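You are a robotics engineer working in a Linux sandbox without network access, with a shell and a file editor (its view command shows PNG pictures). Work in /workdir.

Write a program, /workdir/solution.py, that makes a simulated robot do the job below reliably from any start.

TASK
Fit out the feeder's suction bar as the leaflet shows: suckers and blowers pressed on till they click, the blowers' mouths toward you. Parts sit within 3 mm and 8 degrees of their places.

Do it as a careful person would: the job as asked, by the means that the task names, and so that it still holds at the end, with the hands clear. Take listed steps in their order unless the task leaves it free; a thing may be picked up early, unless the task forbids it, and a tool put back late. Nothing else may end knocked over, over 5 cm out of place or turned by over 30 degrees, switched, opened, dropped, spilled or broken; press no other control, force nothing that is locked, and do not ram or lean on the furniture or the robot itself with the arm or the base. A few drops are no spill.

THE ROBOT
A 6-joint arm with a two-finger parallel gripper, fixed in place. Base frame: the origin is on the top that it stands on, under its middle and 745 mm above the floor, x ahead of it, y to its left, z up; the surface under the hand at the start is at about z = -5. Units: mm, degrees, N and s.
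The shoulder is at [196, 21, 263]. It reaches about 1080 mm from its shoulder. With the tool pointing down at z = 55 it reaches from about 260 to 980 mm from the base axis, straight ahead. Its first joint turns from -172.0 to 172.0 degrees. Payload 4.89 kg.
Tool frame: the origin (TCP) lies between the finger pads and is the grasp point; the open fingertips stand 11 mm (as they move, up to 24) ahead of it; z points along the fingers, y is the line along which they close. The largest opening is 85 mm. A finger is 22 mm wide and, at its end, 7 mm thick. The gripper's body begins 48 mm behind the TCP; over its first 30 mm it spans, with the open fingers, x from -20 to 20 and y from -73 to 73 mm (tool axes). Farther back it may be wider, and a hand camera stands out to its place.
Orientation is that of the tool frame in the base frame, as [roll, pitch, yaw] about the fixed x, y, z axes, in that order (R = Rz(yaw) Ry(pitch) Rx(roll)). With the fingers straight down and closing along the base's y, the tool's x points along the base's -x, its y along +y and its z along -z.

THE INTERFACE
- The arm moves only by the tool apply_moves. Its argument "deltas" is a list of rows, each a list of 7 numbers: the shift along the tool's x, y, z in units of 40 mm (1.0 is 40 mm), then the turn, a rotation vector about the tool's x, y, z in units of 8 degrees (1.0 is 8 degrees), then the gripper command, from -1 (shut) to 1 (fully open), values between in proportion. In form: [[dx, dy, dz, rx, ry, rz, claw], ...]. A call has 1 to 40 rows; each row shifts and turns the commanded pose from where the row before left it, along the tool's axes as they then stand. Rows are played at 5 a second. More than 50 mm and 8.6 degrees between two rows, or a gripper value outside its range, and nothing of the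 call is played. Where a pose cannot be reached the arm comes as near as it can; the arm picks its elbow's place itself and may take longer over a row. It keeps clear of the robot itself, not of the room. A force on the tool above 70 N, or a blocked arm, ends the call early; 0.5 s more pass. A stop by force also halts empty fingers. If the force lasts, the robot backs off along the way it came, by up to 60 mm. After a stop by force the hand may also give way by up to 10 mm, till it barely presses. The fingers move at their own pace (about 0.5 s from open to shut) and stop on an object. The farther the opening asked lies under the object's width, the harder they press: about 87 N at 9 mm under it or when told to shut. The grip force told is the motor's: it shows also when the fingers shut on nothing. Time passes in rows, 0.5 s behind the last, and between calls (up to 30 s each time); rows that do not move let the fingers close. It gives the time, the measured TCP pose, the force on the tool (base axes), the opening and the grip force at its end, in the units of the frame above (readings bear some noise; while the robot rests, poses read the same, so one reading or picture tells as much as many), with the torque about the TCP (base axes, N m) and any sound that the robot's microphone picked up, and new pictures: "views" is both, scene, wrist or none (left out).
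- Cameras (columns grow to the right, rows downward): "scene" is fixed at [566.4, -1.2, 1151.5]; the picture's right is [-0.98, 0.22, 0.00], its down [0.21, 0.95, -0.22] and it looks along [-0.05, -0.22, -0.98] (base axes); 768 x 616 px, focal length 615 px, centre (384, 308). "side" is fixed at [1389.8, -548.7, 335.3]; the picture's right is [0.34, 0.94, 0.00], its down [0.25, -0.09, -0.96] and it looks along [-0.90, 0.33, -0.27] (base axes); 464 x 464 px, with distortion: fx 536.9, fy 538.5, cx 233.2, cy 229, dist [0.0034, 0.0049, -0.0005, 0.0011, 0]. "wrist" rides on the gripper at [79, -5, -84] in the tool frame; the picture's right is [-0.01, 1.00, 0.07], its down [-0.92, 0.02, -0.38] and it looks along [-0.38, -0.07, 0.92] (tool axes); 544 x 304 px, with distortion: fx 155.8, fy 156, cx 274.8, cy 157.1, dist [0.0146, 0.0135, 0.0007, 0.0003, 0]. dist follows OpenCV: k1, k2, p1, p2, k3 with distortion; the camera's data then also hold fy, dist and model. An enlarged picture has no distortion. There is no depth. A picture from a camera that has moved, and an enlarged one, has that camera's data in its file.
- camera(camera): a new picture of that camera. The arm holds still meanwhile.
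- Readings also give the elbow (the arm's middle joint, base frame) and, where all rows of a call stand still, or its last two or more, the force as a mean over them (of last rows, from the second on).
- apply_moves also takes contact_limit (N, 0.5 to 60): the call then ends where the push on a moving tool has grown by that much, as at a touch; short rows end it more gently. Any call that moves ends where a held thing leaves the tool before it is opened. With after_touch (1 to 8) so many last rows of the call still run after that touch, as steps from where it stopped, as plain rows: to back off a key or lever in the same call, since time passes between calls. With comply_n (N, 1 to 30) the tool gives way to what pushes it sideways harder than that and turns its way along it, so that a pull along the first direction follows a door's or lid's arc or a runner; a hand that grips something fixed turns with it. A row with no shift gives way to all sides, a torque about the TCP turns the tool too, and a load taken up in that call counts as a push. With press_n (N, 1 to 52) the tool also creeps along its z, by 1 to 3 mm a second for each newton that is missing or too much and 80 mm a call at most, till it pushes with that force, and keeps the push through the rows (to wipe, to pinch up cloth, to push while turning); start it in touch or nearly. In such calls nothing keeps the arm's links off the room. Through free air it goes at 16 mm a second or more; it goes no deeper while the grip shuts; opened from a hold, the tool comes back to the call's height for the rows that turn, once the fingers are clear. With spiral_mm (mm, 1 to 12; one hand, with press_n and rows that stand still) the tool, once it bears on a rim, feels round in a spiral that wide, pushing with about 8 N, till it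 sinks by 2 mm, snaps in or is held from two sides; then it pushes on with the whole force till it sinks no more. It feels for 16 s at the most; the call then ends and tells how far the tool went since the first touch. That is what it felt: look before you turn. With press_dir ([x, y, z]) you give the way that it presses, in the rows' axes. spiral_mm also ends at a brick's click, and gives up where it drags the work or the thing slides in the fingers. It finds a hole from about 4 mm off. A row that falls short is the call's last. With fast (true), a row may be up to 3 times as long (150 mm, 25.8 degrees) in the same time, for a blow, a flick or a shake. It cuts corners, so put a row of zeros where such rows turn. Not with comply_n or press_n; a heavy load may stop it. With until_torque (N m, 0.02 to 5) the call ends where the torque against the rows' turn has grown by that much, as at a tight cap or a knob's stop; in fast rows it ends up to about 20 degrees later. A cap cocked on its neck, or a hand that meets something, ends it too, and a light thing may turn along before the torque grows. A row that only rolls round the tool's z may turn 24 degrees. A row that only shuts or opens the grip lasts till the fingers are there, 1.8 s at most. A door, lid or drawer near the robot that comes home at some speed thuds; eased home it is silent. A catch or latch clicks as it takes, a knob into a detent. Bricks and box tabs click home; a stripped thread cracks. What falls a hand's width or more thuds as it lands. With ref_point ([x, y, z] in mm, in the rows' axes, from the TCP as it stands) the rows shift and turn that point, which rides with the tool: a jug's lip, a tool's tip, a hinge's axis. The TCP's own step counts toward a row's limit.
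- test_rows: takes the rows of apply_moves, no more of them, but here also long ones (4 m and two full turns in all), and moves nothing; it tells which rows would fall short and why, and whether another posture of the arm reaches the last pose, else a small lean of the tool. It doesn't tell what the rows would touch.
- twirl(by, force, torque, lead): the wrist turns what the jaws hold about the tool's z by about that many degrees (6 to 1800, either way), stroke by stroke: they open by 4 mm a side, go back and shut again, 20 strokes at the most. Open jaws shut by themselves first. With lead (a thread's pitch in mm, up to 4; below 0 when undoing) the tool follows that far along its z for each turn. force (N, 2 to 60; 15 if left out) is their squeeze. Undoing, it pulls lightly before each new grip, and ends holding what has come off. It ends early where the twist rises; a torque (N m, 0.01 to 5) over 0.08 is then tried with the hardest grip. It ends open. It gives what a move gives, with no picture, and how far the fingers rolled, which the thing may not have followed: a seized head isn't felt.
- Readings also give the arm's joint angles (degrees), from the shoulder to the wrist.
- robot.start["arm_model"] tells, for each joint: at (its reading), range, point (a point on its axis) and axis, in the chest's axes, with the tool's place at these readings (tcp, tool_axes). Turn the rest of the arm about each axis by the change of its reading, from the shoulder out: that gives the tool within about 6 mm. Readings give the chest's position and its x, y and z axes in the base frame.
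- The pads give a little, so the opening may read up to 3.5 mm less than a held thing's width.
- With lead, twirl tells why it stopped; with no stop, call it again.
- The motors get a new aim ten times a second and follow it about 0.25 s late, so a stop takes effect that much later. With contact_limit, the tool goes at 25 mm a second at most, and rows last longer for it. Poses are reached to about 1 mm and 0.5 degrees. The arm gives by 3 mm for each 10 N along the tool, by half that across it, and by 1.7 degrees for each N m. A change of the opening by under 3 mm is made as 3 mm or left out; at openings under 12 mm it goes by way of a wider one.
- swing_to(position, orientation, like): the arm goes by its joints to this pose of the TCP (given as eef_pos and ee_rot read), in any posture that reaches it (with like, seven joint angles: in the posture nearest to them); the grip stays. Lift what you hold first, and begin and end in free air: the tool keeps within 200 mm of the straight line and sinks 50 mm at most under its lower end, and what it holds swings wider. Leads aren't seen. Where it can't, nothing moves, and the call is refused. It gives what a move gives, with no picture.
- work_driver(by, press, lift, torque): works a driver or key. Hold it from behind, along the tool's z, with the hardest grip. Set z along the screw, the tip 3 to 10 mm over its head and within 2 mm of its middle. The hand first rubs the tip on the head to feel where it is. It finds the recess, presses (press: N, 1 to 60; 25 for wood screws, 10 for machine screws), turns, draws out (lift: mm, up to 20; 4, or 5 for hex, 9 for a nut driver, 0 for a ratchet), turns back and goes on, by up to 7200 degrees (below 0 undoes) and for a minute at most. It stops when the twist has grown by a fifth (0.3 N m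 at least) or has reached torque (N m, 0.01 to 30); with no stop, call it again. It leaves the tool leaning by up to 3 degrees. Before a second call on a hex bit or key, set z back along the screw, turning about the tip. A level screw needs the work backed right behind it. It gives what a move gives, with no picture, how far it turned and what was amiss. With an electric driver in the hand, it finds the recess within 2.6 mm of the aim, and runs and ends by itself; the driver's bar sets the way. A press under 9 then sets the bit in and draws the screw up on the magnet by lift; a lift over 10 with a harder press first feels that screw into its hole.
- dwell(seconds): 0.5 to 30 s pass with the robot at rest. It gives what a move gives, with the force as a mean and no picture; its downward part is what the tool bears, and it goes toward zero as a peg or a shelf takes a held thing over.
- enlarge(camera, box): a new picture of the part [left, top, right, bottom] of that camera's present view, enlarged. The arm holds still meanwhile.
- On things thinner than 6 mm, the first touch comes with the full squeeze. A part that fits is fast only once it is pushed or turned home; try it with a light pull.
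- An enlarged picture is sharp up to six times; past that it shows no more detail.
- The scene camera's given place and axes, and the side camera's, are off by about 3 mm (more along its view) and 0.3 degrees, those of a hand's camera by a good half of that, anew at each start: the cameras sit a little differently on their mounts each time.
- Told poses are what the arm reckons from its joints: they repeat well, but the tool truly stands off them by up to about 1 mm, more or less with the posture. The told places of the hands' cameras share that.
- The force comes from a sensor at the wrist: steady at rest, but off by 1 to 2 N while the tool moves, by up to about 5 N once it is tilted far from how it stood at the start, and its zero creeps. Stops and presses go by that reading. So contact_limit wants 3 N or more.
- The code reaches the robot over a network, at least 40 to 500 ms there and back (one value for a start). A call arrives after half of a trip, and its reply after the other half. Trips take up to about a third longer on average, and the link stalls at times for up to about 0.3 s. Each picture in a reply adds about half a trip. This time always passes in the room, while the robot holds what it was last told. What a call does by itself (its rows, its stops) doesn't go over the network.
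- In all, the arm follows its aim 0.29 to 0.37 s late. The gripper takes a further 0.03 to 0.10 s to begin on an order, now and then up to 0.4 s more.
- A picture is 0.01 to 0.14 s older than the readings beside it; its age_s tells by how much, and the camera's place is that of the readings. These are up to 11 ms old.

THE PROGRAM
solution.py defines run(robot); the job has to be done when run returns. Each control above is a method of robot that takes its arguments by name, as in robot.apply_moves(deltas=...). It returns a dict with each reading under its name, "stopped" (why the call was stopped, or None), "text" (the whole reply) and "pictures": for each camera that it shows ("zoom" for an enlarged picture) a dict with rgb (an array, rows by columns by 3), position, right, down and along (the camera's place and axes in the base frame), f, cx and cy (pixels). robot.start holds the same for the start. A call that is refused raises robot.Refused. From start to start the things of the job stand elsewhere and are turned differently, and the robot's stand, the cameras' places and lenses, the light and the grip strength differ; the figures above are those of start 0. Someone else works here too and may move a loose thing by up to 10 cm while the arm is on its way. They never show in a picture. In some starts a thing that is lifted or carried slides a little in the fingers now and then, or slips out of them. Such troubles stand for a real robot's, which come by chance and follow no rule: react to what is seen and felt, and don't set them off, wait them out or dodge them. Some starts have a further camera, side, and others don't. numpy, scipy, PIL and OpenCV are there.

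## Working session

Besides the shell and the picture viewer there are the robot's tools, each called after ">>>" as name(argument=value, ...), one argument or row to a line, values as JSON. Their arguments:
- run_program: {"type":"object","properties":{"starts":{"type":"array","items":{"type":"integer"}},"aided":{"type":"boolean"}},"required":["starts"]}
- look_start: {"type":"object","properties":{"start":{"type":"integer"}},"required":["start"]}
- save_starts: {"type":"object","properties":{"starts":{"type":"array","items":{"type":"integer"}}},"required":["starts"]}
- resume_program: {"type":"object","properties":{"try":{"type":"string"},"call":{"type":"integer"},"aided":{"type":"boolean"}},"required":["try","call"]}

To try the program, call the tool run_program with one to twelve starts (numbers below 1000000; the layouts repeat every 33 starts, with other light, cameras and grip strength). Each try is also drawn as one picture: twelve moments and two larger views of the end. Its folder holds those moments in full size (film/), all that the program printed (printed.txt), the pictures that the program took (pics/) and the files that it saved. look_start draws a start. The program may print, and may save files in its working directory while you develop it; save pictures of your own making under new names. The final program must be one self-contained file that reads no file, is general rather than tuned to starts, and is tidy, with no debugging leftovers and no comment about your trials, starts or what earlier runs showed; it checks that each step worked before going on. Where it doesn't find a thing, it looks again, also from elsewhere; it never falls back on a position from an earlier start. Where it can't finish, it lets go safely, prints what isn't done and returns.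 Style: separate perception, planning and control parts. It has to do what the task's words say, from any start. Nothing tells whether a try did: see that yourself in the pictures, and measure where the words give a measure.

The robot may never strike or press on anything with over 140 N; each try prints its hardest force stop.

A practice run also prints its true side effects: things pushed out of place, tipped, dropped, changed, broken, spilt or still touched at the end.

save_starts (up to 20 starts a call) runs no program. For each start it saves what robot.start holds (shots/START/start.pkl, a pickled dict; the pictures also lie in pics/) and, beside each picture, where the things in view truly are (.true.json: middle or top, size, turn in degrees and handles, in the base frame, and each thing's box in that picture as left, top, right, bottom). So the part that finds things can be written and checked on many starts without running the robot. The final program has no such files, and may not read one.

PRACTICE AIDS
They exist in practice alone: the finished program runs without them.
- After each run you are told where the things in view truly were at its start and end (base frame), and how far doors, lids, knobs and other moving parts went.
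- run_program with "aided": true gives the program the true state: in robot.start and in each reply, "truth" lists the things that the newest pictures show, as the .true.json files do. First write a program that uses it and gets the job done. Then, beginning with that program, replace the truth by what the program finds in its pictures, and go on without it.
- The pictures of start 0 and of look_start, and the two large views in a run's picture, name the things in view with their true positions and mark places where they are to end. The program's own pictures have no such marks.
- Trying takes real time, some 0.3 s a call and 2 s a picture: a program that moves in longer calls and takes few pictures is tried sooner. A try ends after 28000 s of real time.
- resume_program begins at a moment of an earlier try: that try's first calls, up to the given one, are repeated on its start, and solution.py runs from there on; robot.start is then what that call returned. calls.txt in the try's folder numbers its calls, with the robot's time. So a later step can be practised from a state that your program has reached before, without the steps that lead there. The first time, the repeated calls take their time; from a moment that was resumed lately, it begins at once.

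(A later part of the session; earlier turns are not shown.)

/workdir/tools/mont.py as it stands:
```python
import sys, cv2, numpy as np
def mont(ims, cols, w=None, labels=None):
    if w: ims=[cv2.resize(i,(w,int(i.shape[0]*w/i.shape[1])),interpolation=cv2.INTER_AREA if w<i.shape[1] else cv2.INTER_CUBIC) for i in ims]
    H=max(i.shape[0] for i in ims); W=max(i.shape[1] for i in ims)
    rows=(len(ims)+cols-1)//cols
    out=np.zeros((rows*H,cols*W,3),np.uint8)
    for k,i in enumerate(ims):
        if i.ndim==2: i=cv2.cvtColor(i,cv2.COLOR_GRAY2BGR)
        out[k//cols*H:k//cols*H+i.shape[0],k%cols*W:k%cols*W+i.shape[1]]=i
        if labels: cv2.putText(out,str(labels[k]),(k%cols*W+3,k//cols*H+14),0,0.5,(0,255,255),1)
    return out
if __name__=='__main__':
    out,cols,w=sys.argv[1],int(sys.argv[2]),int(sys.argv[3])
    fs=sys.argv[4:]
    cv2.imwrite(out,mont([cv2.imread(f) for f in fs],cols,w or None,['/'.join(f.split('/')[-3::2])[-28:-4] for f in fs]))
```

>>> run_program(
  starts=[1,3,7,5,12,8],
  aided=true,
)

```text
start 1: the program ran to its end; ended at 902 s after 523 calls; force stops 0; side effects: none; picture: runs/016_start1/film.png
truly, at the start (base frame, mm): long brass sleeve middle [589.0, -95.0, 5.0], turned -53.0 degrees; short steel sleeve middle [341.0, 175.0, 0.0], turned -106.0 degrees; long brass sleeve middle [414.0, -93.0, 5.0], turned 117.0 degrees; short steel sleeve middle [423.0, 121.0, 0.0], turned 38.0 degrees; big black sucker middle [-11.0, 399.0, 3.0], turned -109.0 degrees; small blue sucker middle [260.0, -16.0, 3.0], turned -54.0 degrees; red blower middle [497.0, -242.0, 1.0], turned 133.0 degrees; big black sucker middle [137.0, 280.0, 3.0], turned -18.0 degrees; small blue sucker middle [442.0, 159.0, 3.0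], turned 64.0 degrees; red blower middle [342.0, -78.0, 1.0], turned 139.0 degrees; leaflet middle [433.0, 377.0, 115.0], turned -30.0 degrees; drier bottle middle [168.0, 626.0, 103.0], turned -65.0 degrees
truly, at the end (base frame, mm): long brass sleeve middle [422.0, -4.0, 51.0], turned -53.0 degrees; short steel sleeve middle [347.0, 61.0, 46.0], turned -136.0 degrees; long brass sleeve middle [235.0, 159.0, 51.0], turned -138.0 degrees; short steel sleeve middle [310.0, 94.0, 46.0], turned 6.0 degrees; big black sucker middle [235.0, 159.0, 75.0], turned 177.0 degrees; small blue sucker middle [347.0, 61.0, 65.0], turned -23.0 degrees; red blower middle [379.0, 170.0, -1.0], turned -27.0 degrees; big black sucker middle [422.0, -4.0, 75.0], turned -94.0 degrees; small blue sucker middle [310.0, 94.0, 65.0], turned -130.0 degrees; red blower middle [267.0, 121.0, 48.0], turned -42.0 degrees; leaflet middle [433.0, 377.0, 115.0], turned -30.0 degrees; spray powder carton middle [711.0, 143.0, 92.0], turned -148.0 degrees
red blower: it is not yet fully pressed home
red blower: it does not show on its seat
red blower: none is in sight and within reach
red blower: none is in sight and within reach
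red blower: none is in sight and within reach
red blower: none is in sight and within reach
red blower: none is in sight and within reach
red blower: none is in sight and within reach
red blower: none is in sight and within reach
stopping: gave up on the red blowers
not done: a red blower is not put on

start 3: the program ran to its end; ended at 786 s after 490 calls; force stops 0; side effects: none; picture: runs/016_start3/film.png
truly, at the start (base frame, mm): long brass sleeve middle [568.0, 163.0, 10.0], turned 106.0 degrees; short steel sleeve middle [569.0, 115.0, 5.0], turned 121.0 degrees; long brass sleeve middle [477.0, 127.0, 10.0], turned 64.0 degrees; short steel sleeve middle [714.0, 19.0, 5.0], turned -13.0 degrees; big black sucker middle [479.0, -174.0, 8.0], turned 177.0 degrees; small blue sucker middle [433.0, -106.0, 8.0], turned 99.0 degrees; red blower middle [748.0, 114.0, 6.0], turned -69.0 degrees; big black sucker middle [672.0, -104.0, 8.0], turned -16.0 degrees; small blue sucker middle [517.0, 42.0, 8.0], turned -102.0 degrees; red blower middle [304.0, 169.0, 6.0], turned 3.0 degrees; leaflet middle [575.0, -286.0, 127.0], turned -170.0 degrees; drilled block middle [302.0, -111.0, 6.0], turned 41.0 degrees
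truly, at the end (base frame, mm): long brass sleeve middle [660.0, 44.0, 55.0], turned 94.0 degrees; short steel sleeve middle [565.0, 20.0, 50.0], turned 106.0 degrees; long brass sleeve middle [422.0, -15.0, 55.0], turned 31.0 degrees; short steel sleeve middle [517.0, 9.0, 50.0], turned -15.0 degrees; big black sucker middle [422.0, -15.0, 79.0], turned 176.0 degrees; small blue sucker middle [517.0, 9.0, 69.0], turned 113.0 degrees; red blower middle [610.0, 40.0, 52.0], turned -166.0 degrees; big black sucker middle [660.0, 44.0, 79.0], turned -3.0 degrees; small blue sucker middle [564.0, 20.0, 69.0], turned -162.0 degrees; red blower middle [477.0, 9.0, 50.0], turned 107.0 degrees
a long brass sleeve slipped out of the fingers
big black sucker: it is not where it was seen
small blue sucker: none is in sight and within reach
small blue sucker: none is in sight and within reach
a red blower slipped out of the fingers
red blower: stopped in row 3: the held thing left the tool; the commanded pose is now the measured one
a red blower slipped out of the fingers
red blower: it does not show on its seat
red blower: none is in sight and within reach
red blower: none is in sight and within reach
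red blower: none is in sight and within reach
red blower: none is in sight and within reach
red blower: none is in sight and within reach
red blower: none is in sight and within reach
red blower: none is in sight and within reach
stopping: gave up on the red blowers
not done: a red blower is not put on

start 7: the program ran to its end; ended at 801 s after 551 calls; force stops 0; side effects: none; picture: runs/016_start7/film.png
truly, at the start (base frame, mm): long brass sleeve middle [537.0, -517.0, 9.0], turned -167.0 degrees; short steel sleeve middle [590.0, -456.0, 5.0], turned 2.0 degrees; long brass sleeve middle [452.0, -575.0, 9.0], turned -16.0 degrees; short steel sleeve middle [252.0, -171.0, 5.0], turned 69.0 degrees; big black sucker middle [351.0, -154.0, 7.0], turned -104.0 degrees; small blue sucker middle [343.0, -250.0, 7.0], turned 99.0 degrees; red blower middle [347.0, -444.0, 6.0], turned 38.0 degrees; big black sucker middle [169.0, -41.0, 7.0], turned -59.0 degrees; small blue sucker middle [547.0, -403.0, 7.0], turned 74.0 degrees; red blower middle [497.0, -351.0, 6.0], turned 171.0 degrees; leaflet middle [731.0, -315.0, 121.0], turned -56.0 degrees
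truly, at the end (base frame, mm): long brass sleeve middle [315.0, -288.0, 52.0], turned 164.0 degrees; short steel sleeve middle [386.0, -410.0, 48.0], turned -14.0 degrees; long brass sleeve middle [433.0, -491.0, 52.0], turned 28.0 degrees; short steel sleeve middle [362.0, -370.0, 48.0], turned 70.0 degrees; big black sucker middle [315.0, -288.0, 75.0], turned -118.0 degrees; small blue sucker middle [362.0, -370.0, 66.0], turned 132.0 degrees; red blower middle [332.0, -333.0, 50.0], turned -61.0 degrees; big black sucker middle [433.0, -491.0, 75.0], turned -89.0 degrees; small blue sucker middle [386.0, -410.0, 66.0], turned 58.0 degrees; red blower middle [403.0, -455.0, 50.0], turned -59.0 degrees; leaflet middle [731.0, -315.0, 121.0], turned -56.0 degrees; drilled block middle [648.0, -574.0, 6.0], turned -38.0 degrees
long brass sleeve: it is not where it was seen
big black sucker: it is not where it was seen
big black sucker: it is not where it was seen
big black sucker: it is not where it was seen
big black sucker: it is not where it was seen
big black sucker: it is not where it was seen
the suction bar is fitted out

start 5: the program ran to its end; ended at 573 s after 399 calls; force stops 0; side effects: none; picture: runs/016_start5/film.png
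truly, at the start (base frame, mm): long brass sleeve middle [106.0, -372.0, 5.0], turned 165.0 degrees; short steel sleeve middle [634.0, -462.0, 0.0], turned 75.0 degrees; long brass sleeve middle [755.0, -490.0, 5.0], turned -169.0 degrees; short steel sleeve middle [402.0, -274.0, 0.0], turned 51.0 degrees; big black sucker middle [222.0, -307.0, 3.0], turned 175.0 degrees; small blue sucker middle [571.0, -616.0, 3.0], turned -133.0 degrees; red blower middle [678.0, -221.0, 1.0], turned -29.0 degrees; big black sucker middle [385.0, -180.0, 3.0], turned -82.0 degrees; small blue sucker middle [481.0, -462.0, 3.0], turned 173.0 degrees; red blower middle [604.0, -438.0, 1.0], turned 141.0 degrees; leaflet middle [443.0, 5.0, 116.0], turned -9.0 degrees; drilled block middle [814.0, -280.0, 1.0], turned -47.0 degrees; feeder spares pack middle [950.0, -84.0, 21.0], turned 15.0 degrees
truly, at the end (base frame, mm): long brass sleeve middle [325.0, -308.0, 51.0], turned -136.0 degrees; short steel sleeve middle [471.0, -340.0, 46.0], turned 76.0 degrees; long brass sleeve middle [568.0, -362.0, 51.0], turned 178.0 degrees; short steel sleeve middle [422.0, -329.0, 46.0], turned 51.0 degrees; big black sucker middle [568.0, -362.0, 75.0], turned -154.0 degrees; small blue sucker middle [422.0, -330.0, 65.0], turned -148.0 degrees; red blower middle [517.0, -359.0, 48.0], turned -13.0 degrees; big black sucker middle [325.0, -308.0, 75.0], turned -97.0 degrees; small blue sucker middle [471.0, -340.0, 65.0], turned 173.0 degrees; red blower middle [372.0, -326.0, 48.0], turned -16.0 degrees; drilled block middle [814.0, -280.0, 1.0], turned -47.0 degrees
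long brass sleeve: it is not where it was seen
the suction bar is fitted out

start 12: the program ran to its end; ended at 1054 s after 556 calls; force stops 0; side effects: none; picture: runs/016_start12/film.png
truly, at the start (base frame, mm): long brass sleeve middle [1004.0, -38.0, 3.0], turned 165.0 degrees; short steel sleeve middle [731.0, 51.0, -1.0], turned -21.0 degrees; long brass sleeve middle [364.0, -125.0, 3.0], turned 113.0 degrees; short steel sleeve middle [231.0, -285.0, -1.0], turned -90.0 degrees; big black sucker middle [960.0, 54.0, 1.0], turned -42.0 degrees; small blue sucker middle [479.0, -247.0, 1.0], turned 153.0 degrees; red blower middle [845.0, 41.0, -1.0], turned -79.0 degrees; big black sucker middle [737.0, -118.0, 1.0], turned -174.0 degrees; small blue sucker middle [504.0, -178.0, 1.0], turned -169.0 degrees; red blower middle [593.0, 8.0, -1.0], turned 5.0 degrees; leaflet middle [617.0, 195.0, 120.0], turned 19.0 degrees; drier bottle middle [309.0, 35.0, 102.0], turned -11.0 degrees; drilled block middle [837.0, 93.0, 0.0], turned 14.0 degrees
truly, at the end (base frame, mm): long brass sleeve middle [683.0, -47.0, 46.0], turned 179.0 degrees; short steel sleeve middle [593.0, -69.0, 42.0], turned -35.0 degrees; long brass sleeve middle [457.0, -102.0, 46.0], turned 98.0 degrees; short steel sleeve middle [548.0, -80.0, 42.0], turned -31.0 degrees; big black sucker middle [456.0, -102.0, 69.0], turned -42.0 degrees; small blue sucker middle [593.0, -69.0, 60.0], turned -175.0 degrees; red blower middle [503.0, -98.0, 44.0], turned 11.0 degrees; big black sucker middle [684.0, -47.0, 69.0], turned -174.0 degrees; small blue sucker middle [547.0, -80.0, 60.0], turned -153.0 degrees; red blower middle [593.0, 8.0, -1.0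], turned 5.0 degrees; leaflet middle [617.0, 195.0, 120.0], turned 19.0 degrees; drier bottle middle [309.0, 35.0, 102.0], turned -11.0 degrees; drilled block middle [837.0, 94.0, 0.0], turned 14.0 degrees
long brass sleeve: the fingers did not get hold of it
long brass sleeve: it is not where it was seen
red blower: it is not where it was seen
red blower: it is not where it was seen
red blower: it is not where it was seen
red blower: it is not where it was seen
red blower: none is in sight and within reach
red blower: none is in sight and within reach
red blower: none is in sight and within reach
red blower: none is in sight and within reach
red blower: none is in sight and within reach
red blower: none is in sight and within reach
red blower: none is in sight and within reach
stopping: gave up on the red blowers
not done: a red blower is not put on

start 8: the program ran to its end; ended at 1239 s after 645 calls; force stops 1, the hardest at 77 N; side effects: none; picture: runs/016_start8/film.png
truly, at the start (base frame, mm): long brass sleeve middle [681.0, -552.0, 4.0], turned 20.0 degrees; short steel sleeve middle [225.0, -248.0, -1.0], turned -7.0 degrees; long brass sleeve middle [341.0, -410.0, 4.0], turned 6.0 degrees; short steel sleeve middle [507.0, -355.0, -1.0], turned -53.0 degrees; big black sucker middle [446.0, -229.0, 2.0], turned -177.0 degrees; small blue sucker middle [229.0, -129.0, 2.0], turned 102.0 degrees; red blower middle [543.0, -409.0, 0.0], turned 3.0 degrees; big black sucker middle [357.0, -261.0, 2.0], turned -117.0 degrees; small blue sucker middle [640.0, -387.0, 2.0], turned 169.0 degrees; red blower middle [496.0, -494.0, 0.0], turned 166.0 degrees
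truly, at the end (base frame, mm): 
a small blue sucker slipped out of the fingers
red blower: it does not show on its seat
red blower: it does not show on its seat
a red blower slipped out of the fingers
red blower: it has shifted in the fingers
red blower: it did not go on its seat
red blower: it does not show on its seat
a red blower slipped out of the fingers
stopping: gave up on the red blowers
not done: a red blower is not put on; a red blower is not put on
```

```bash
cd /workdir && grep -n "fetch red" runs/016_start1/log.txt | head -3; awk '/fetch red/{f=1} f' runs/016_start1/log.txt | grep -v "lead\|fit[0-9]* red sup 0.[01]" | cut -c1-190 | head -70; awk '/does not show/{f=1} f' runs/016_start1/log.txt | grep lead | head -20 | cut -c1-150
```

```text
184:  371 fetch red [330.7 -79.9  -0. ] tilt 90 yaw -91 lean 20 w 33
191:  412 fetch red [ 539.8 -106.1   -0. ] tilt 90 yaw 161 lean 58 w 33
217:  514 fetch red [ 486.  -243.2   -0. ] tilt 90 yaw -97 lean 0 w 33
  371 fetch red [330.7 -79.9  -0. ] tilt 90 yaw -91 lean 20 w 33
  391       fit052 red sup 0.48 (True, 90)
  391    hover [330.5 -79.1  -0. ] moved [-0.2  0.8  0. ] merit 0.48 ERR [-1.  -0.8 -0.1] tilt 90/90 yaw -40/139.0
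  401    grip 32.1 of 32.8, 24 N [-0.1  0.3  1. ]
  402 deliver BENCH yaw -19 lean 20 descent 45.0
  412       fit053 red sup 0.50 (True, 90)
  412    hover [ 539.8 -106.1   -0. ] moved [ 0.1  1.1 -0.9] merit 0.50 ERR [-0.9 -0.1 -0.1] tilt 90/90 yaw 30/-149.0
  412 fetch red [ 539.8 -106.1   -0. ] tilt 90 yaw 161 lean 58 w 33
  423       fit054 red sup 0.68 (True, 90)
  423    hover [ 539.9 -106.3   -0. ] moved [ 0.1 -0.3  0. ] merit 0.68 ERR [-0.9 -0.3 -0.1] tilt 90/90 yaw 31/-149.0
  433    grip 32.4 of 32.8, 25 N [0.5 0.3 1.8]
  434 deliver -75 yaw -7 lean -32 descent 38.9
  442       held kept [-0.  0. -0.] ang 0.0 sup 0.64 squash 1.00
  442       held slid [-0.   0.1 -0.1] ang 0.9 sup 0.65 squash 1.00
  442       fit055 red sup 0.64 (True, 0)
  442    load ERR [-0.4  0.2 -0.2] tilt 0/0 yaw -129/-40.0
  442    aim: bar [0.5 0.8 0. ] hand [-0.2  0.5  0.2] [1.1 0.  1.7]
  449    depth 5.5 side [-0.2  0.1] F [ 0.9 -0.1 -3.5] grip 32.4 25
  449    depth 5.5 side [-0.2  0.1] F [ 0.9 -0.1 -3.5] grip 32.4 25
  453       fit056 red sup 0.63 (True, 0)
  453    seated: height 8.1 angle -0.2 ERR [ 0.3 -0.1 -0.2] tilt 0/1 yaw -131/-42.0
  453 press yaw 15 lean -18
  483    pressed [-1.4  0.7 58.4] touch at 0.1, end -4.3 side [ 3.3 -0.1]
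  483    felt height 2.9
  487       fit057 red sup 0.75 (True, 0)
  487    seated: height 3.5 angle 1.2 ERR [-0.2 -0.8 -0.9] tilt 0/0 yaw -132/-42.0
  487 PRINT red blower: it is not yet fully pressed home
  487 press yaw -75 lean 18
  510    !! ['heard: snap'] 
  510    pressed [-2.6 -1.5 25.7] touch at 1.9, end -3.1 side [0.5 0.9]
  510    felt height -0.4
  514       fit058 red sup 0.75 (True, 0)
  514    seated: height 1.5 angle 0.5 ERR [-0.2 -1.3  1.2] tilt 0/0 yaw -132/-42.0
  514 fetch red [ 486.  -243.2   -0. ] tilt 90 yaw -97 lean 0 w 33
  524       fit059 red sup 0.53 (True, 90)
  524    hover [ 486.2 -241.2   -0. ] moved [ 0.2  2.  -0. ] merit 0.53 ERR [-0.3 -0.2 -0.1] tilt 90/90 yaw -47/133.0
  534    grip 32.1 of 32.8, 24 N [0.4 0.4 0.8]
  536 deliver BENCH yaw -49 lean 0 descent 45.0
  546       fit060 red sup 0.59 (True, 90)
  546    hover [552.2  66.9  -0. ] moved [ 0.4  0.1 -0.4] merit 0.59 ERR [ 0.1 -0.2 -0.1] tilt 90/90 yaw -0/-180.0
  546 fetch red [552.2  66.9  -0. ] tilt 90 yaw 131 lean 58 w 33
  556       fit061 red sup 0.72 (True, 90)
  556    hover [552.  67.  -0.] moved [-0.2  0.1  0. ] merit 0.72 ERR [-0.1 -0.2 -0.1] tilt 90/90 yaw -1/-180.0
  566    grip 32.4 of 32.8, 25 N [0.7 0.8 1.9]
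  568 deliver 75 yaw 150 lean -32 descent 38.9
  572       held kept [-0.3 -0.2 -0.2] ang 0.0 sup 0.60 squash 1.00
  572       held slid [-0.2 -0.2 -0.4] ang 0.2 sup 0.64 squash 1.00
  572       fit062 red sup 0.60 (True, 0)
  572    load ERR [-1.2 -0.   0.9] tilt 0/0 yaw 27/116.0
  572    aim: bar [-0.2 -0.5  0. ] hand [0.1 0.6 0.3] [ 0.8 -0.   1.2]
  580    depth 3.0 side [-0.4  0.3] F [-0.4 -0.6  2.5] grip 32.4 25
  580    spiral
  597    depth 4.4 side [-0.1  1.3] F [-0.7 -0.8  7.5] grip 32.4 25
  607 PRINT red blower: it does not show on its seat
  607       fit066 red sup 0.23 (True, 90)
  649 PRINT red blower: none is in sight and within reach
  691 PRINT red blower: none is in sight and within reach
  714       fit088 red sup 0.20 (True, 90)
  733 PRINT red blower: none is in sight and within reach
  756       fit097 red sup 0.20 (True, 90)
  762       fit098 red sup 0.20 (True, 90)
  774 PRINT red blower: none is in sight and within reach
  816 PRINT red blower: none is in sight and within reach
  816       fit112 red sup 0.20 (True, 90)
  839       fit115 red sup 0.20 (True, 90)
  858 PRINT red blower: none is in sight and within reach
  899       fit128 red sup 0.20 (True, 90)
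  899 PRINT red blower: none is in sight and within reach
  899 PRINT stopping: gave up on the red blowers
  902 PRINT not done: a red blower is not put on
  607    lead scene red [374. 161.] merit 0.23 ERR [ 4.3 -8.7  1.9] tilt 90/62 yaw -29/-27.0
  607    lead wrist red [374. 167.] merit 0.19 ERR [1.6 0.5 1.9] tilt 90/62 yaw -60/-27.0
  615    lead scene red [374. 161.] merit 0.18 ERR [-9.6 -1.2  1.9] tilt 90/62 yaw 152/-27.0
  621    lead wrist red [380. 165.] merit 0.17 ERR [ 8.1 -3.3  1.9] tilt 90/62 yaw -31/-27.0
  631    lead scene red [374. 161.] merit 0.19 ERR [ 4.3 -8.7  1.9] tilt 90/62 yaw -29/-27.0
  638    lead scene red [374. 161.] merit 0.18 ERR [ 4.2 -8.7  1.9] tilt 90/62 yaw -29/-27.0
  638    lead wrist red [374. 159.] merit 0.10 ERR [-14.5  -2.7   1.9] tilt 90/62 yaw 147/-27.0
  643    lead wrist red [374. 161.] merit 0.15 ERR [4.3 0.3 1.9] tilt 90/62 yaw -61/-27.0
  649    lead wrist red [374. 161.] merit 0.18 ERR [-3.4 -5.   1.9] tilt 90/62 yaw 173/-27.0
  649    lead scene red [374. 161.] merit 0.19 ERR [ 4.3 -8.7  1.9] tilt 90/62 yaw -29/-27.0
  649    lead wrist red [376. 163.] merit 0.19 ERR [-3.3 -4.8  1.9] tilt 90/62 yaw 173/-27.0
  656    lead scene red [374. 161.] merit 0.19 ERR [ 4.3 -8.7  1.9] tilt 90/62 yaw -29/-27.0
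  662    lead wrist red [380. 165.] merit 0.18 ERR [ 8.2 -3.6  1.9] tilt 90/62 yaw -31/-27.0
  672    lead scene red [374. 161.] merit 0.19 ERR [ 4.3 -8.7  1.9] tilt 90/62 yaw -29/-27.0
  678    lead scene red [374. 161.] merit 0.19 ERR [-8.9  0.   1.9] tilt 90/62 yaw 152/-27.0
  678    lead wrist red [374. 159.] merit 0.10 ERR [-14.6  -2.9   1.9] tilt 90/62 yaw 148/-27.0
  684    lead wrist red [374. 161.] merit 0.15 ERR [-1.7 -4.9  1.9] tilt 90/62 yaw -45/-27.0
  691    lead wrist red [374. 161.] merit 0.19 ERR [-3.4 -4.7  1.9] tilt 90/62 yaw 174/-27.0
  691    lead scene red [374. 161.] merit 0.19 ERR [-9.5 -1.2  1.9] tilt 90/62 yaw 152/-27.0
  691    lead wrist red [376. 163.] merit 0.17 ERR [-3.4 -4.9  1.9] tilt 90/62 yaw 173/-27.0
```

```bash
cd /workdir && d=runs/016_start1; python3 tools/mont.py /tmp/m.png 3 640 $d/fit0{55,56,57,62,63,64,66,67}.jpg $d/fit098.jpg; for s in 3 8; do echo == $s; awk '/fetch red/{f=1} f' runs/016_start$s/log.txt | grep -v "lead\|fit[0-9]* red sup 0.[01]" | cut -c1-190 | head -130; done
```

```text
== 3
  439 fetch red [758.8 108.9   5. ] tilt 90 yaw -174 lean -30 w 32
  443       fit059 red sup 0.54 (True, 90)
  443    hover [757.7 109.5   5. ] moved [-1.1  0.6  0. ] merit 0.54 ERR [ 0.5  0.4 -0.1] tilt 90/90 yaw 110/-69.0
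  452    grip 31.6 of 32.2, 24 N [-0.3  0.5  1.9]
  454    !! [] stopped in row 3: the held thing left the tool; the commanded pose is now the measured one
  454 PRINT a red blower slipped out of the fingers
  454       fit060 red sup 0.62 (True, 90)
  454 fetch red [684.1 110.5   5. ] tilt 90 yaw -95 lean -37 w 32
  461       fit061 red sup 0.70 (True, 90)
  461    hover [683.  109.6   5. ] moved [-1.1 -1.   0. ] merit 0.70 ERR [ 0.5 -0.5 -0.1] tilt 90/90 yaw -170/10.0
  470    grip 31.6 of 32.2, 26 N [-0.8 -0.1 -0.4]
  471 deliver -75 yaw 120 lean 53 descent 38.7
  480       held kept [ 0.  -0.1  0. ] ang 0.0 sup 0.58 squash 1.00
  480       held slid [-0.  -0.1  0.1] ang 0.1 sup 0.63 squash 1.00
  480       fit062 red sup 0.58 (True, 0)
  480    load ERR [ 0.6 -0.5  0.3] tilt 0/0 yaw 51/141.0
  480    aim: bar [-0.2  0.3  0. ] hand [-0.  0. -0.] [-0.1 -0.   0.1]
  488    depth 9.1 side [-0.3 -0.3] F [-0.3  0.6 -1.1] grip 31.6 26
  488    depth 9.1 side [-0.3 -0.3] F [-0.3  0.6 -1.1] grip 31.6 26
  491       fit063 red sup 0.72 (True, 0)
  491    seated: height 5.0 angle 53.3 ERR [ 0.2 -0.1 -0.1] tilt 0/1 yaw 51/141.0
  491 twist 53 yaw 37 lean 0
  503    twisted, grip 15.6 [ 0.1 -0.4  0.6] None
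  506       fit064 red sup 0.59 (True, 0)
  506    seated: height 3.5 angle -0.1 ERR [ 0.3  0.7 -1.6] tilt 0/1 yaw 104/-166.0
  506 press yaw 90 lean 0
  524    !! ['heard: snap'] 
  524    pressed [-0.4  0.8 14.1] touch at 1.1, end -3.2 side [0.3 0. ]
  524    felt height 0.8
  528       fit065 red sup 0.60 (True, 0)
  528    seated: height 0.4 angle 0.8 ERR [ 0.5 -0.3  0.3] tilt 0/0 yaw 103/-166.0
  528 fetch red [311.3 177.    5. ] tilt 90 yaw 79 lean 10 w 32
  534       fit066 red sup 0.50 (True, 90)
  534    hover [311.3 175.4   5. ] moved [-0.1 -1.6  0. ] merit 0.50 ERR [-0.3 -0.6 -0.1] tilt 90/90 yaw -179/3.0
  543    grip 32.0 of 32.2, 25 N [ 0.  -0.7  0.5]
  545 deliver BENCH yaw 16 lean 10 descent 45.0
  546    !! [] stopped in row 3: the held thing left the tool; the commanded pose is now the measured one
  546 PRINT red blower: stopped in row 3: the held thing left the tool; the commanded pose is now the measured one
  546 PRINT a red blower slipped out of the fingers
  546       fit067 red sup 0.39 (True, 90)
  546 fetch red [371.8 162.3   5. ] tilt 90 yaw 110 lean 0 w 32
  553       fit068 red sup 0.38 (True, 90)
  553    hover [372.4 162.2   5. ] moved [ 0.6 -0.1  0. ] merit 0.38 ERR [ 0.6 -0.3 -0.1] tilt 90/90 yaw 33/33.0
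  562    grip 31.6 of 32.2, 26 N [-0.1 -0.   0.9]
  564 deliver BENCH yaw 16 lean 0 descent 45.0
  573       fit069 red sup 0.52 (True, 90)
  573    hover [506.8 149.9   5. ] moved [ 0.3 -0.4 -0.4] merit 0.52 ERR [-0.2 -0.3 -0.1] tilt 90/90 yaw -60/-60.0
  573 fetch red [506.8 149.9   5. ] tilt 90 yaw 17 lean 58 w 32
  579       fit070 red sup 0.47 (True, 90)
  579    hover [506.5 149.7   5. ] moved [-0.2 -0.2  0. ] merit 0.47 ERR [-0.5 -0.4 -0.1] tilt 90/90 yaw -60/-60.0
  588    grip 32.0 of 32.2, 26 N [-0.7  0.8  2.3]
  590 deliver 75 yaw -173 lean -32 descent 38.7
  596       held kept [ 0.3 -0.2  0.2] ang 0.0 sup 0.50 squash 1.00
  596       held slid [ 0.3 -0.2  0.4] ang 0.2 sup 0.54 squash 1.00
  596       fit071 red sup 0.50 (True, 0)
  596    load ERR [0.2 0.5 0.2] tilt 0/0 yaw 101/-166.0
  596    aim: bar [-0.2 -0.7  0. ] hand [-0.7 -0.6  0. ] [-1.6  0.  -2.5]
  598       held kept [-0.1  0.  -0. ] ang 0.0 sup 0.50 squash 1.00
  598       held slid [-0.1  0.  -0.1] ang 0.3 sup 0.51 squash 1.00
  598       fit072 red sup 0.50 (True, 0)
  598    load ERR [0.6 0.2 0.4] tilt 0/0 yaw 103/-164.0
  598    aim: bar [-0.3 -0.4  0. ] hand [-0.  -0.2  0.1] [-0.4  0.  -0.6]
  604    depth -0.2 side [1.1 0.4] F [-0.5  0.3  2.4] grip 32.0 26
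  604    spiral
  626    !! [] stopped in row 3: it sank and bears again, or is held from two sides; the commanded pose i
  626    depth 30.4 side [-6.1 -6.3] F [-1.2 -0.   8.5] grip 31.2 21
  634 PRINT red blower: it does not show on its seat
  656 PRINT red blower: none is in sight and within reach
  678 PRINT red blower: none is in sight and within reach
  699 PRINT red blower: none is in sight and within reach
  721 PRINT red blower: none is in sight and within reach
  743 PRINT red blower: none is in sight and within reach
  763 PRINT red blower: none is in sight and within reach
  785 PRINT red blower: none is in sight and within reach
  785 PRINT stopping: gave up on the red blowers
  786 PRINT not done: a red blower is not put on
== 8
  474 fetch red [ 486.7 -499.9   -1. ] tilt 90 yaw 112 lean 58 w 32
  481       fit054 red sup 0.77 (True, 90)
  481    hover [ 487.  -498.8   -1. ] moved [0.3 1.1 0. ] merit 0.77 
  492    grip 31.7 of 32.1, 36 N [0.3 0.9 3.1]
  494 deliver -75 yaw -7 lean -32 descent 38.6
  500       held kept [0.  0.6 0. ] ang 0.0 sup 0.68 squash 1.00
  500       held slid [0.  0.6 0. ] ang 0.7 sup 0.71 squash 1.00
  500       fit055 red sup 0.68 (True, 0)
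  500    load 
  500    aim: bar [-0.   0.1  0. ] hand [ 0.  -0.7 -0. ] [-0.3  0.  -0.4]
  508    depth 3.5 side [ 0.3 -1. ] F [ 0.3 -1.9  0.7] grip 31.2 33
  508    spiral
  525    depth 9.9 side [ 0.  -2.2] F [-0.4 -1.   6.6] grip 31.2 31
  536 PRINT red blower: it does not show on its seat
  536 fetch red [ 550.3 -402.    -1. ] tilt 90 yaw 129 lean -10 w 32
  543       fit059 red sup 0.79 (True, 90)
  543    hover [ 550.1 -402.2   -1. ] moved [-0.3 -0.1 -0. ] merit 0.79 
  554    grip 31.7 of 32.1, 35 N [-0.4  0.4 -0.3]
  556 deliver BENCH yaw 7 lean -10 descent 45.0
  569       fit060 red sup 0.81 (True, 90)
  569    hover [ 286.9 -473.2   -1. ] moved [ 0.2  1.1 -2. ] merit 0.81 
  569 fetch red [ 286.9 -473.2   -1. ] tilt 90 yaw -173 lean 58 w 32
  578       fit061 red sup 0.75 (True, 90)
  578    hover [ 286.9 -472.7   -1. ] moved [-0.   0.6  0. ] merit 0.75 
  590    grip 31.7 of 32.1, 35 N [-1.  -0.2  0.9]
  591 deliver -75 yaw -7 lean -32 descent 38.6
  598       held kept [-0.2  0.6 -0.1] ang 0.0 sup 0.70 squash 1.00
  598       held slid [-0.2  0.7 -0.4] ang 0.2 sup 0.73 squash 1.00
  598       fit062 red sup 0.70 (True, 0)
  598    load 
  598    aim: bar [-0.2  0.2  0. ] hand [ 0.5 -1.5 -0.1] [-1.6  0.  -2.5]
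  599       held kept [-0.1  0.4 -0.1] ang 0.0 sup 0.69 squash 1.00
  599       held slid [-0.3  0.4 -0.4] ang 0.2 sup 0.73 squash 1.00
  599       fit063 red sup 0.69 (True, 0)
  599    load 
  599    aim: bar [-0.   0.2  0. ] hand [ 0.2 -0.6  0. ] [-0.4 -0.  -0.7]
  607    depth 3.7 side [ 0. -0.] F [ 0.6 -1.2 -0.5] grip 31.2 33
  607    depth 3.7 side [ 0. -0.] F [ 0.6 -1.2 -0.5] grip 31.2 33
  617 PRINT red blower: it does not show on its seat
  617       fit067 red sup 0.58 (True, 90)
  617       fit068 red sup 0.69 (True, 180)
  617 fetch red [ 280.9 -363.1    7.7] tilt 180 yaw 114 lean 40 w 16
  629       fit069 red sup 0.55 (True, 180)
  629    hover [ 281.2 -363.3    7.7] moved [ 0.3 -0.3 -0. ] merit 0.55 
  640    grip 15.2 of 15.6, 46 N [ 0.4 -0.7  0.6]
  642 deliver BENCH yaw 127 lean 40 descent 45.0
  651       fit070 red sup 0.55 (True, 180)
  651    hover [ 287.8 -474.7    7.7] moved [ 0.3  0.2 -0.6] merit 0.55 
  651 fetch red [ 287.8 -474.7    7.7] tilt 180 yaw 131 lean 40 w 16
  656       fit071 red sup 0.54 (True, 180)
  656    hover [ 287.7 -474.7    7.7] moved [-0. -0.  0.] merit 0.54 
  663    grip 15.2 of 15.6, 46 N [-0.2  0.1  0.7]
  665 deliver BENCH yaw 127 lean 40 descent 45.0
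  673       fit072 red sup 0.57 (True, 180)
  673    hover [ 286.8 -474.1    7.7] moved [-0.4  0.1 -0.7] merit 0.57 
  673 fetch red [ 286.8 -474.1    7.7] tilt 180 yaw 127 lean 40 w 16
  679       fit073 red sup 0.55 (True, 180)
  679    hover [ 286.8 -474.     7.7] moved [0.1 0.1 0. ] merit 0.55 
  690    grip 15.2 of 15.6, 47 N [ 1.2  0.1 -0.6]
  692    !! [] stopped in row 3: the held thing left the tool; the commanded pose is now the measured one
  692 PRINT a red blower slipped out of the fingers
  697       fit074 red sup 0.68 (True, 90)
  697 fetch red [ 288.3 -521.5   -1. ] tilt 90 yaw -180 lean -37 w 32
  706       fit075 red sup 0.86 (True, 90)
  706    hover [ 289.  -521.3   -1. ] moved [0.7 0.3 0. ] merit 0.86 
  717    grip 31.7 of 32.1, 40 N [-0.2  1.   0.1]
  718 deliver -75 yaw 120 lean 53 descent 38.6
  724       held kept [0.2 0.4 0.1] ang 0.0 sup 0.28 squash 1.00
  724       held slid [ 1.6  0.6 -0.9] ang 6.5 sup 0.60 squash 1.00
  724       fit076 red sup 0.60 (True, 6)
  724    load 
  724    aim: bar [0.2 0.6 0. ] hand [-5.   0.6  0.3] [ 2.6  6.5 -1.7]
  724 PRINT red blower: it has shifted in the fingers
  724 deliver -75 yaw 120 lean 60 descent 38.6
  726       held kept [ 0.1 -0.3  0.1] ang 0.0 sup 0.56 squash 1.00
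  726       held slid [-0.2 -0.3  0.1] ang 2.2 sup 0.57 squash 1.00
  726       fit077 red sup 0.56 (True, 0)
  726    load 
  726    aim: bar [0.1 0.6 0. ] hand [-0.2  0.3 -0.1] [ 0.2 -0.  -0.1]
  730    depth -1.5 side [-0.1 -0.4] F [0.7 0.5 2.1] grip 31.2 36
  730    spiral
  748    depth 0.7 side [-0.6 -2.3] F [-0.1 -0.1  7.8] grip 31.2 36
  750 PRINT red blower: it did not go on its seat
  750 deliver -75 yaw 120 lean 60 descent 38.6
  752       held kept [ 0.5 -0.4  0.3] ang 0.0 sup 0.25 squash 1.00
  752       held slid [ 1.3 -0.6 -0.1] ang 4.1 sup 0.54 squash 1.00
  752       fit078 red sup 0.54 (True, 4)
  752    load 
  752    aim: bar [-0.2  0.2  0. ] hand [-3.1  0.   0.2] [-1.3  4.1  0.8]
  753       held kept [-0. -0. -0.] ang 0.0 sup 0.47 squash 1.00
  753       held slid [ 2.2 -0.1 -1.1] ang 7.4 sup 0.56 squash 1.00
  753       fit079 red sup 0.47 (True, 0)
  753    load 
  753    aim: bar [0.1 0.4 0. ] hand [ 0.  -0.2  0.1] [-0.4  0.   0.2]
  758    depth 0.3 side [ 0.1 -0.4] F [0.2 0.3 1.3] grip 31.2 36
  758    spiral
  764    !! [] stopped in row 3: the held thing left the tool; the commanded pose is now the measured one
  764    depth 10.1 side [ 1.3 -2.9] F [0.  0.1 5.5] grip 26.4 0
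  777 PRINT red blower: it does not show on its seat
  777 fetch red [ 412.2 -315.4   -1. ] tilt 90 yaw -87 lean 0 w 47
  783       fit083 red sup 0.57 (True, 90)
  783    hover [ 411.1 -315.9   -1. ] moved [-1.1 -0.6  0. ] merit 0.57 
  794    grip 46.7 of 46.7, 47 N [ 0.   0.1 -0.3]
  796 deliver BENCH yaw -83 lean 0 descent 45.0
  807       fit084 red sup 0.59 (True, 90)
  807    hover [ 427.6 -579.3   -1. ] moved [ 0.   0.3 -0.9] merit 0.59 
  807 fetch red [ 427.6 -579.3   -1. ] tilt 90 yaw 7 lean 58 w 32
  820       fit085 red sup 0.81 (True, 90)
  820    hover [ 427.9 -579.    -1. ] moved [0.3 0.3 0. ] merit 0.81 
  831    grip 31.7 of 32.1, 39 N [-0.5  2.6  1.3]
  833    !! [] stopped in row 3: the held thing left the tool; the commanded pose is now the measured one
  833 PRINT a red blower slipped out of the fingers
  833       fit086 red sup 0.38 (True, 90)
  833       fit087 red sup 0.25 (True, 180)
  833       fit088 red sup 0.24 (True, 180)
  833       fit089 red sup 0.25 (True, 180)
  833       fit091 red sup 0.48 (True, 180)
  833 fetch red [ 411.4 -568.3    7.7] tilt 180 yaw 1 lean 40 w 16
  847       fit092 red sup 0.65 (True, 180)
  847    hover [ 411.5 -568.     7.7] moved [0.1 0.3 0. ] merit 0.65 
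  858    grip 15.7 of 15.6, 35 N [0.  2.  0.5]
  859 deliver BENCH yaw 7 lean 40 descent 45.0
  868       fit093 red sup 0.63 (True, 180)
  868    hover [ 427.6 -579.8    7.7] moved [ 0.4 -0.4 -0.2] merit 0.63 
  868 fetch red [ 427.6 -579.8    7.7] tilt 180 yaw 7 lean 40 w 16
  873       fit094 red sup 0.66 (True, 180)
  873    hover [ 427.4 -579.6    7.7] moved [-0.2  0.2  0. ] merit 0.66 
  884    grip 15.7 of 15.6, 35 N [-0.2  1.3  0.2]
  886 deliver BENCH yaw 7 lean 40 descent 45.0
  894       fit095 red sup 0.66 (True, 180)
```

View /tmp/m.png

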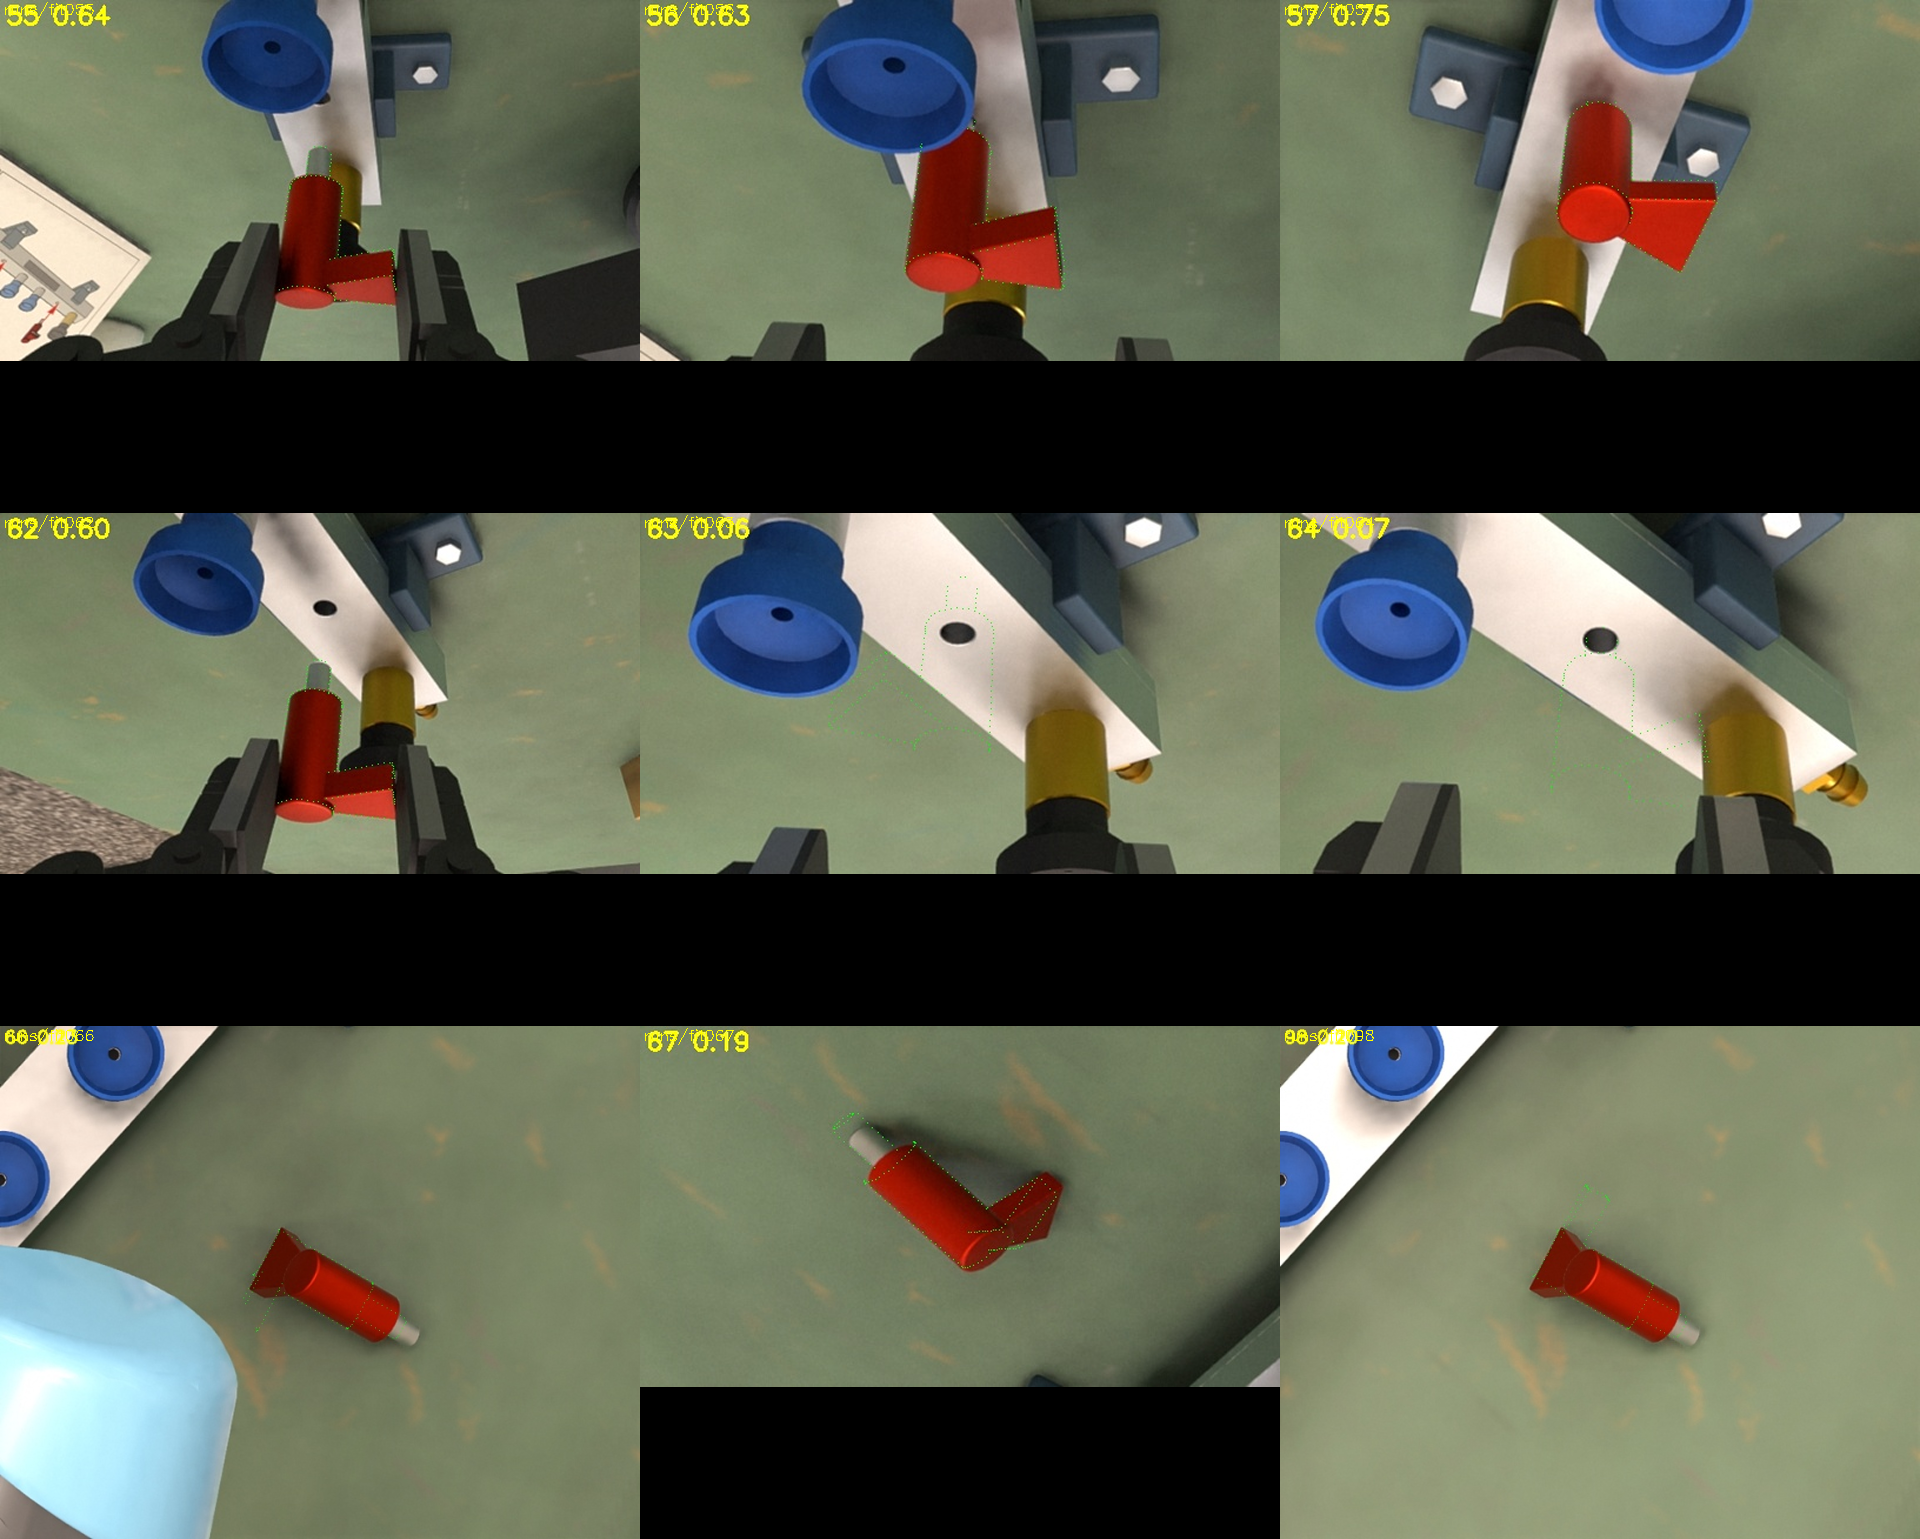

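```bash
cd /workdir && d=runs/016_start8; python3 tools/mont.py /tmp/m.png 3 640 $d/fit0{55,56,63,64,76,79}.jpg runs/016_start3/fit07{2,3,4}.jpg; awk '$2>565 && $2<610' runs/016_start1/calls.txt | tr '\n' ';'; echo; awk '$2>590 && $2<630' runs/016_start3/calls.txt | tr '\n' ';'; echo;  awk '$2>495 && $2<530' runs/016_start8/calls.txt | tr '\n' ';'; grep -h "bar felt" runs/016_start{1,3,8}/log.txt
```

```text
331 566.0 s apply_moves;332 567.5 s apply_moves;333 572.4 s apply_moves;334 572.6 s enlarge;335 574.7 s apply_moves;336 575.8 s apply_moves;337 576.8 s apply_moves;338 577.9 s apply_moves;339 579.8 s apply_moves;340 597.1 s apply_moves;341 599.6 s apply_moves;342 601.5 s apply_moves;343 601.6 s enlarge;344 603.4 s apply_moves;345 603.6 s enlarge;346 607.4 s apply_moves;347 607.6 s enlarge;348 608.1 s camera;349 608.5 s enlarge;350 609.6 s camera;
375 596.5 s apply_moves;376 596.6 s enlarge;377 597.8 s apply_moves;378 597.9 s enlarge;379 599.8 s apply_moves;380 600.7 s apply_moves;381 601.6 s apply_moves;382 602.6 s apply_moves;383 604.2 s apply_moves;384 626.0 s apply_moves;385 627.5 s apply_moves;386 629.2 s apply_moves;387 629.4 s enlarge;
284 500.2 s apply_moves;285 500.6 s enlarge;286 502.9 s apply_moves;287 504.1 s apply_moves;288 505.3 s apply_moves;289 507.5 s apply_moves;290 525.1 s apply_moves;291 527.8 s apply_moves;292 529.8 s apply_moves;   54 bar felt [328.1  76.6  37.7] yaw -41.0 scale 0.993 support 0.61 [-1.6  0.6 -2. ]
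   52 bar felt [541.1  14.3  42.1] yaw -166.0 scale 0.977 support 0.50 [-1.6 -1.   0.4]
   57 bar felt [ 371.  -362.2   35.9] yaw -36.8 scale 0.972 support 0.78 [-0.4  0.9  1. ]
```

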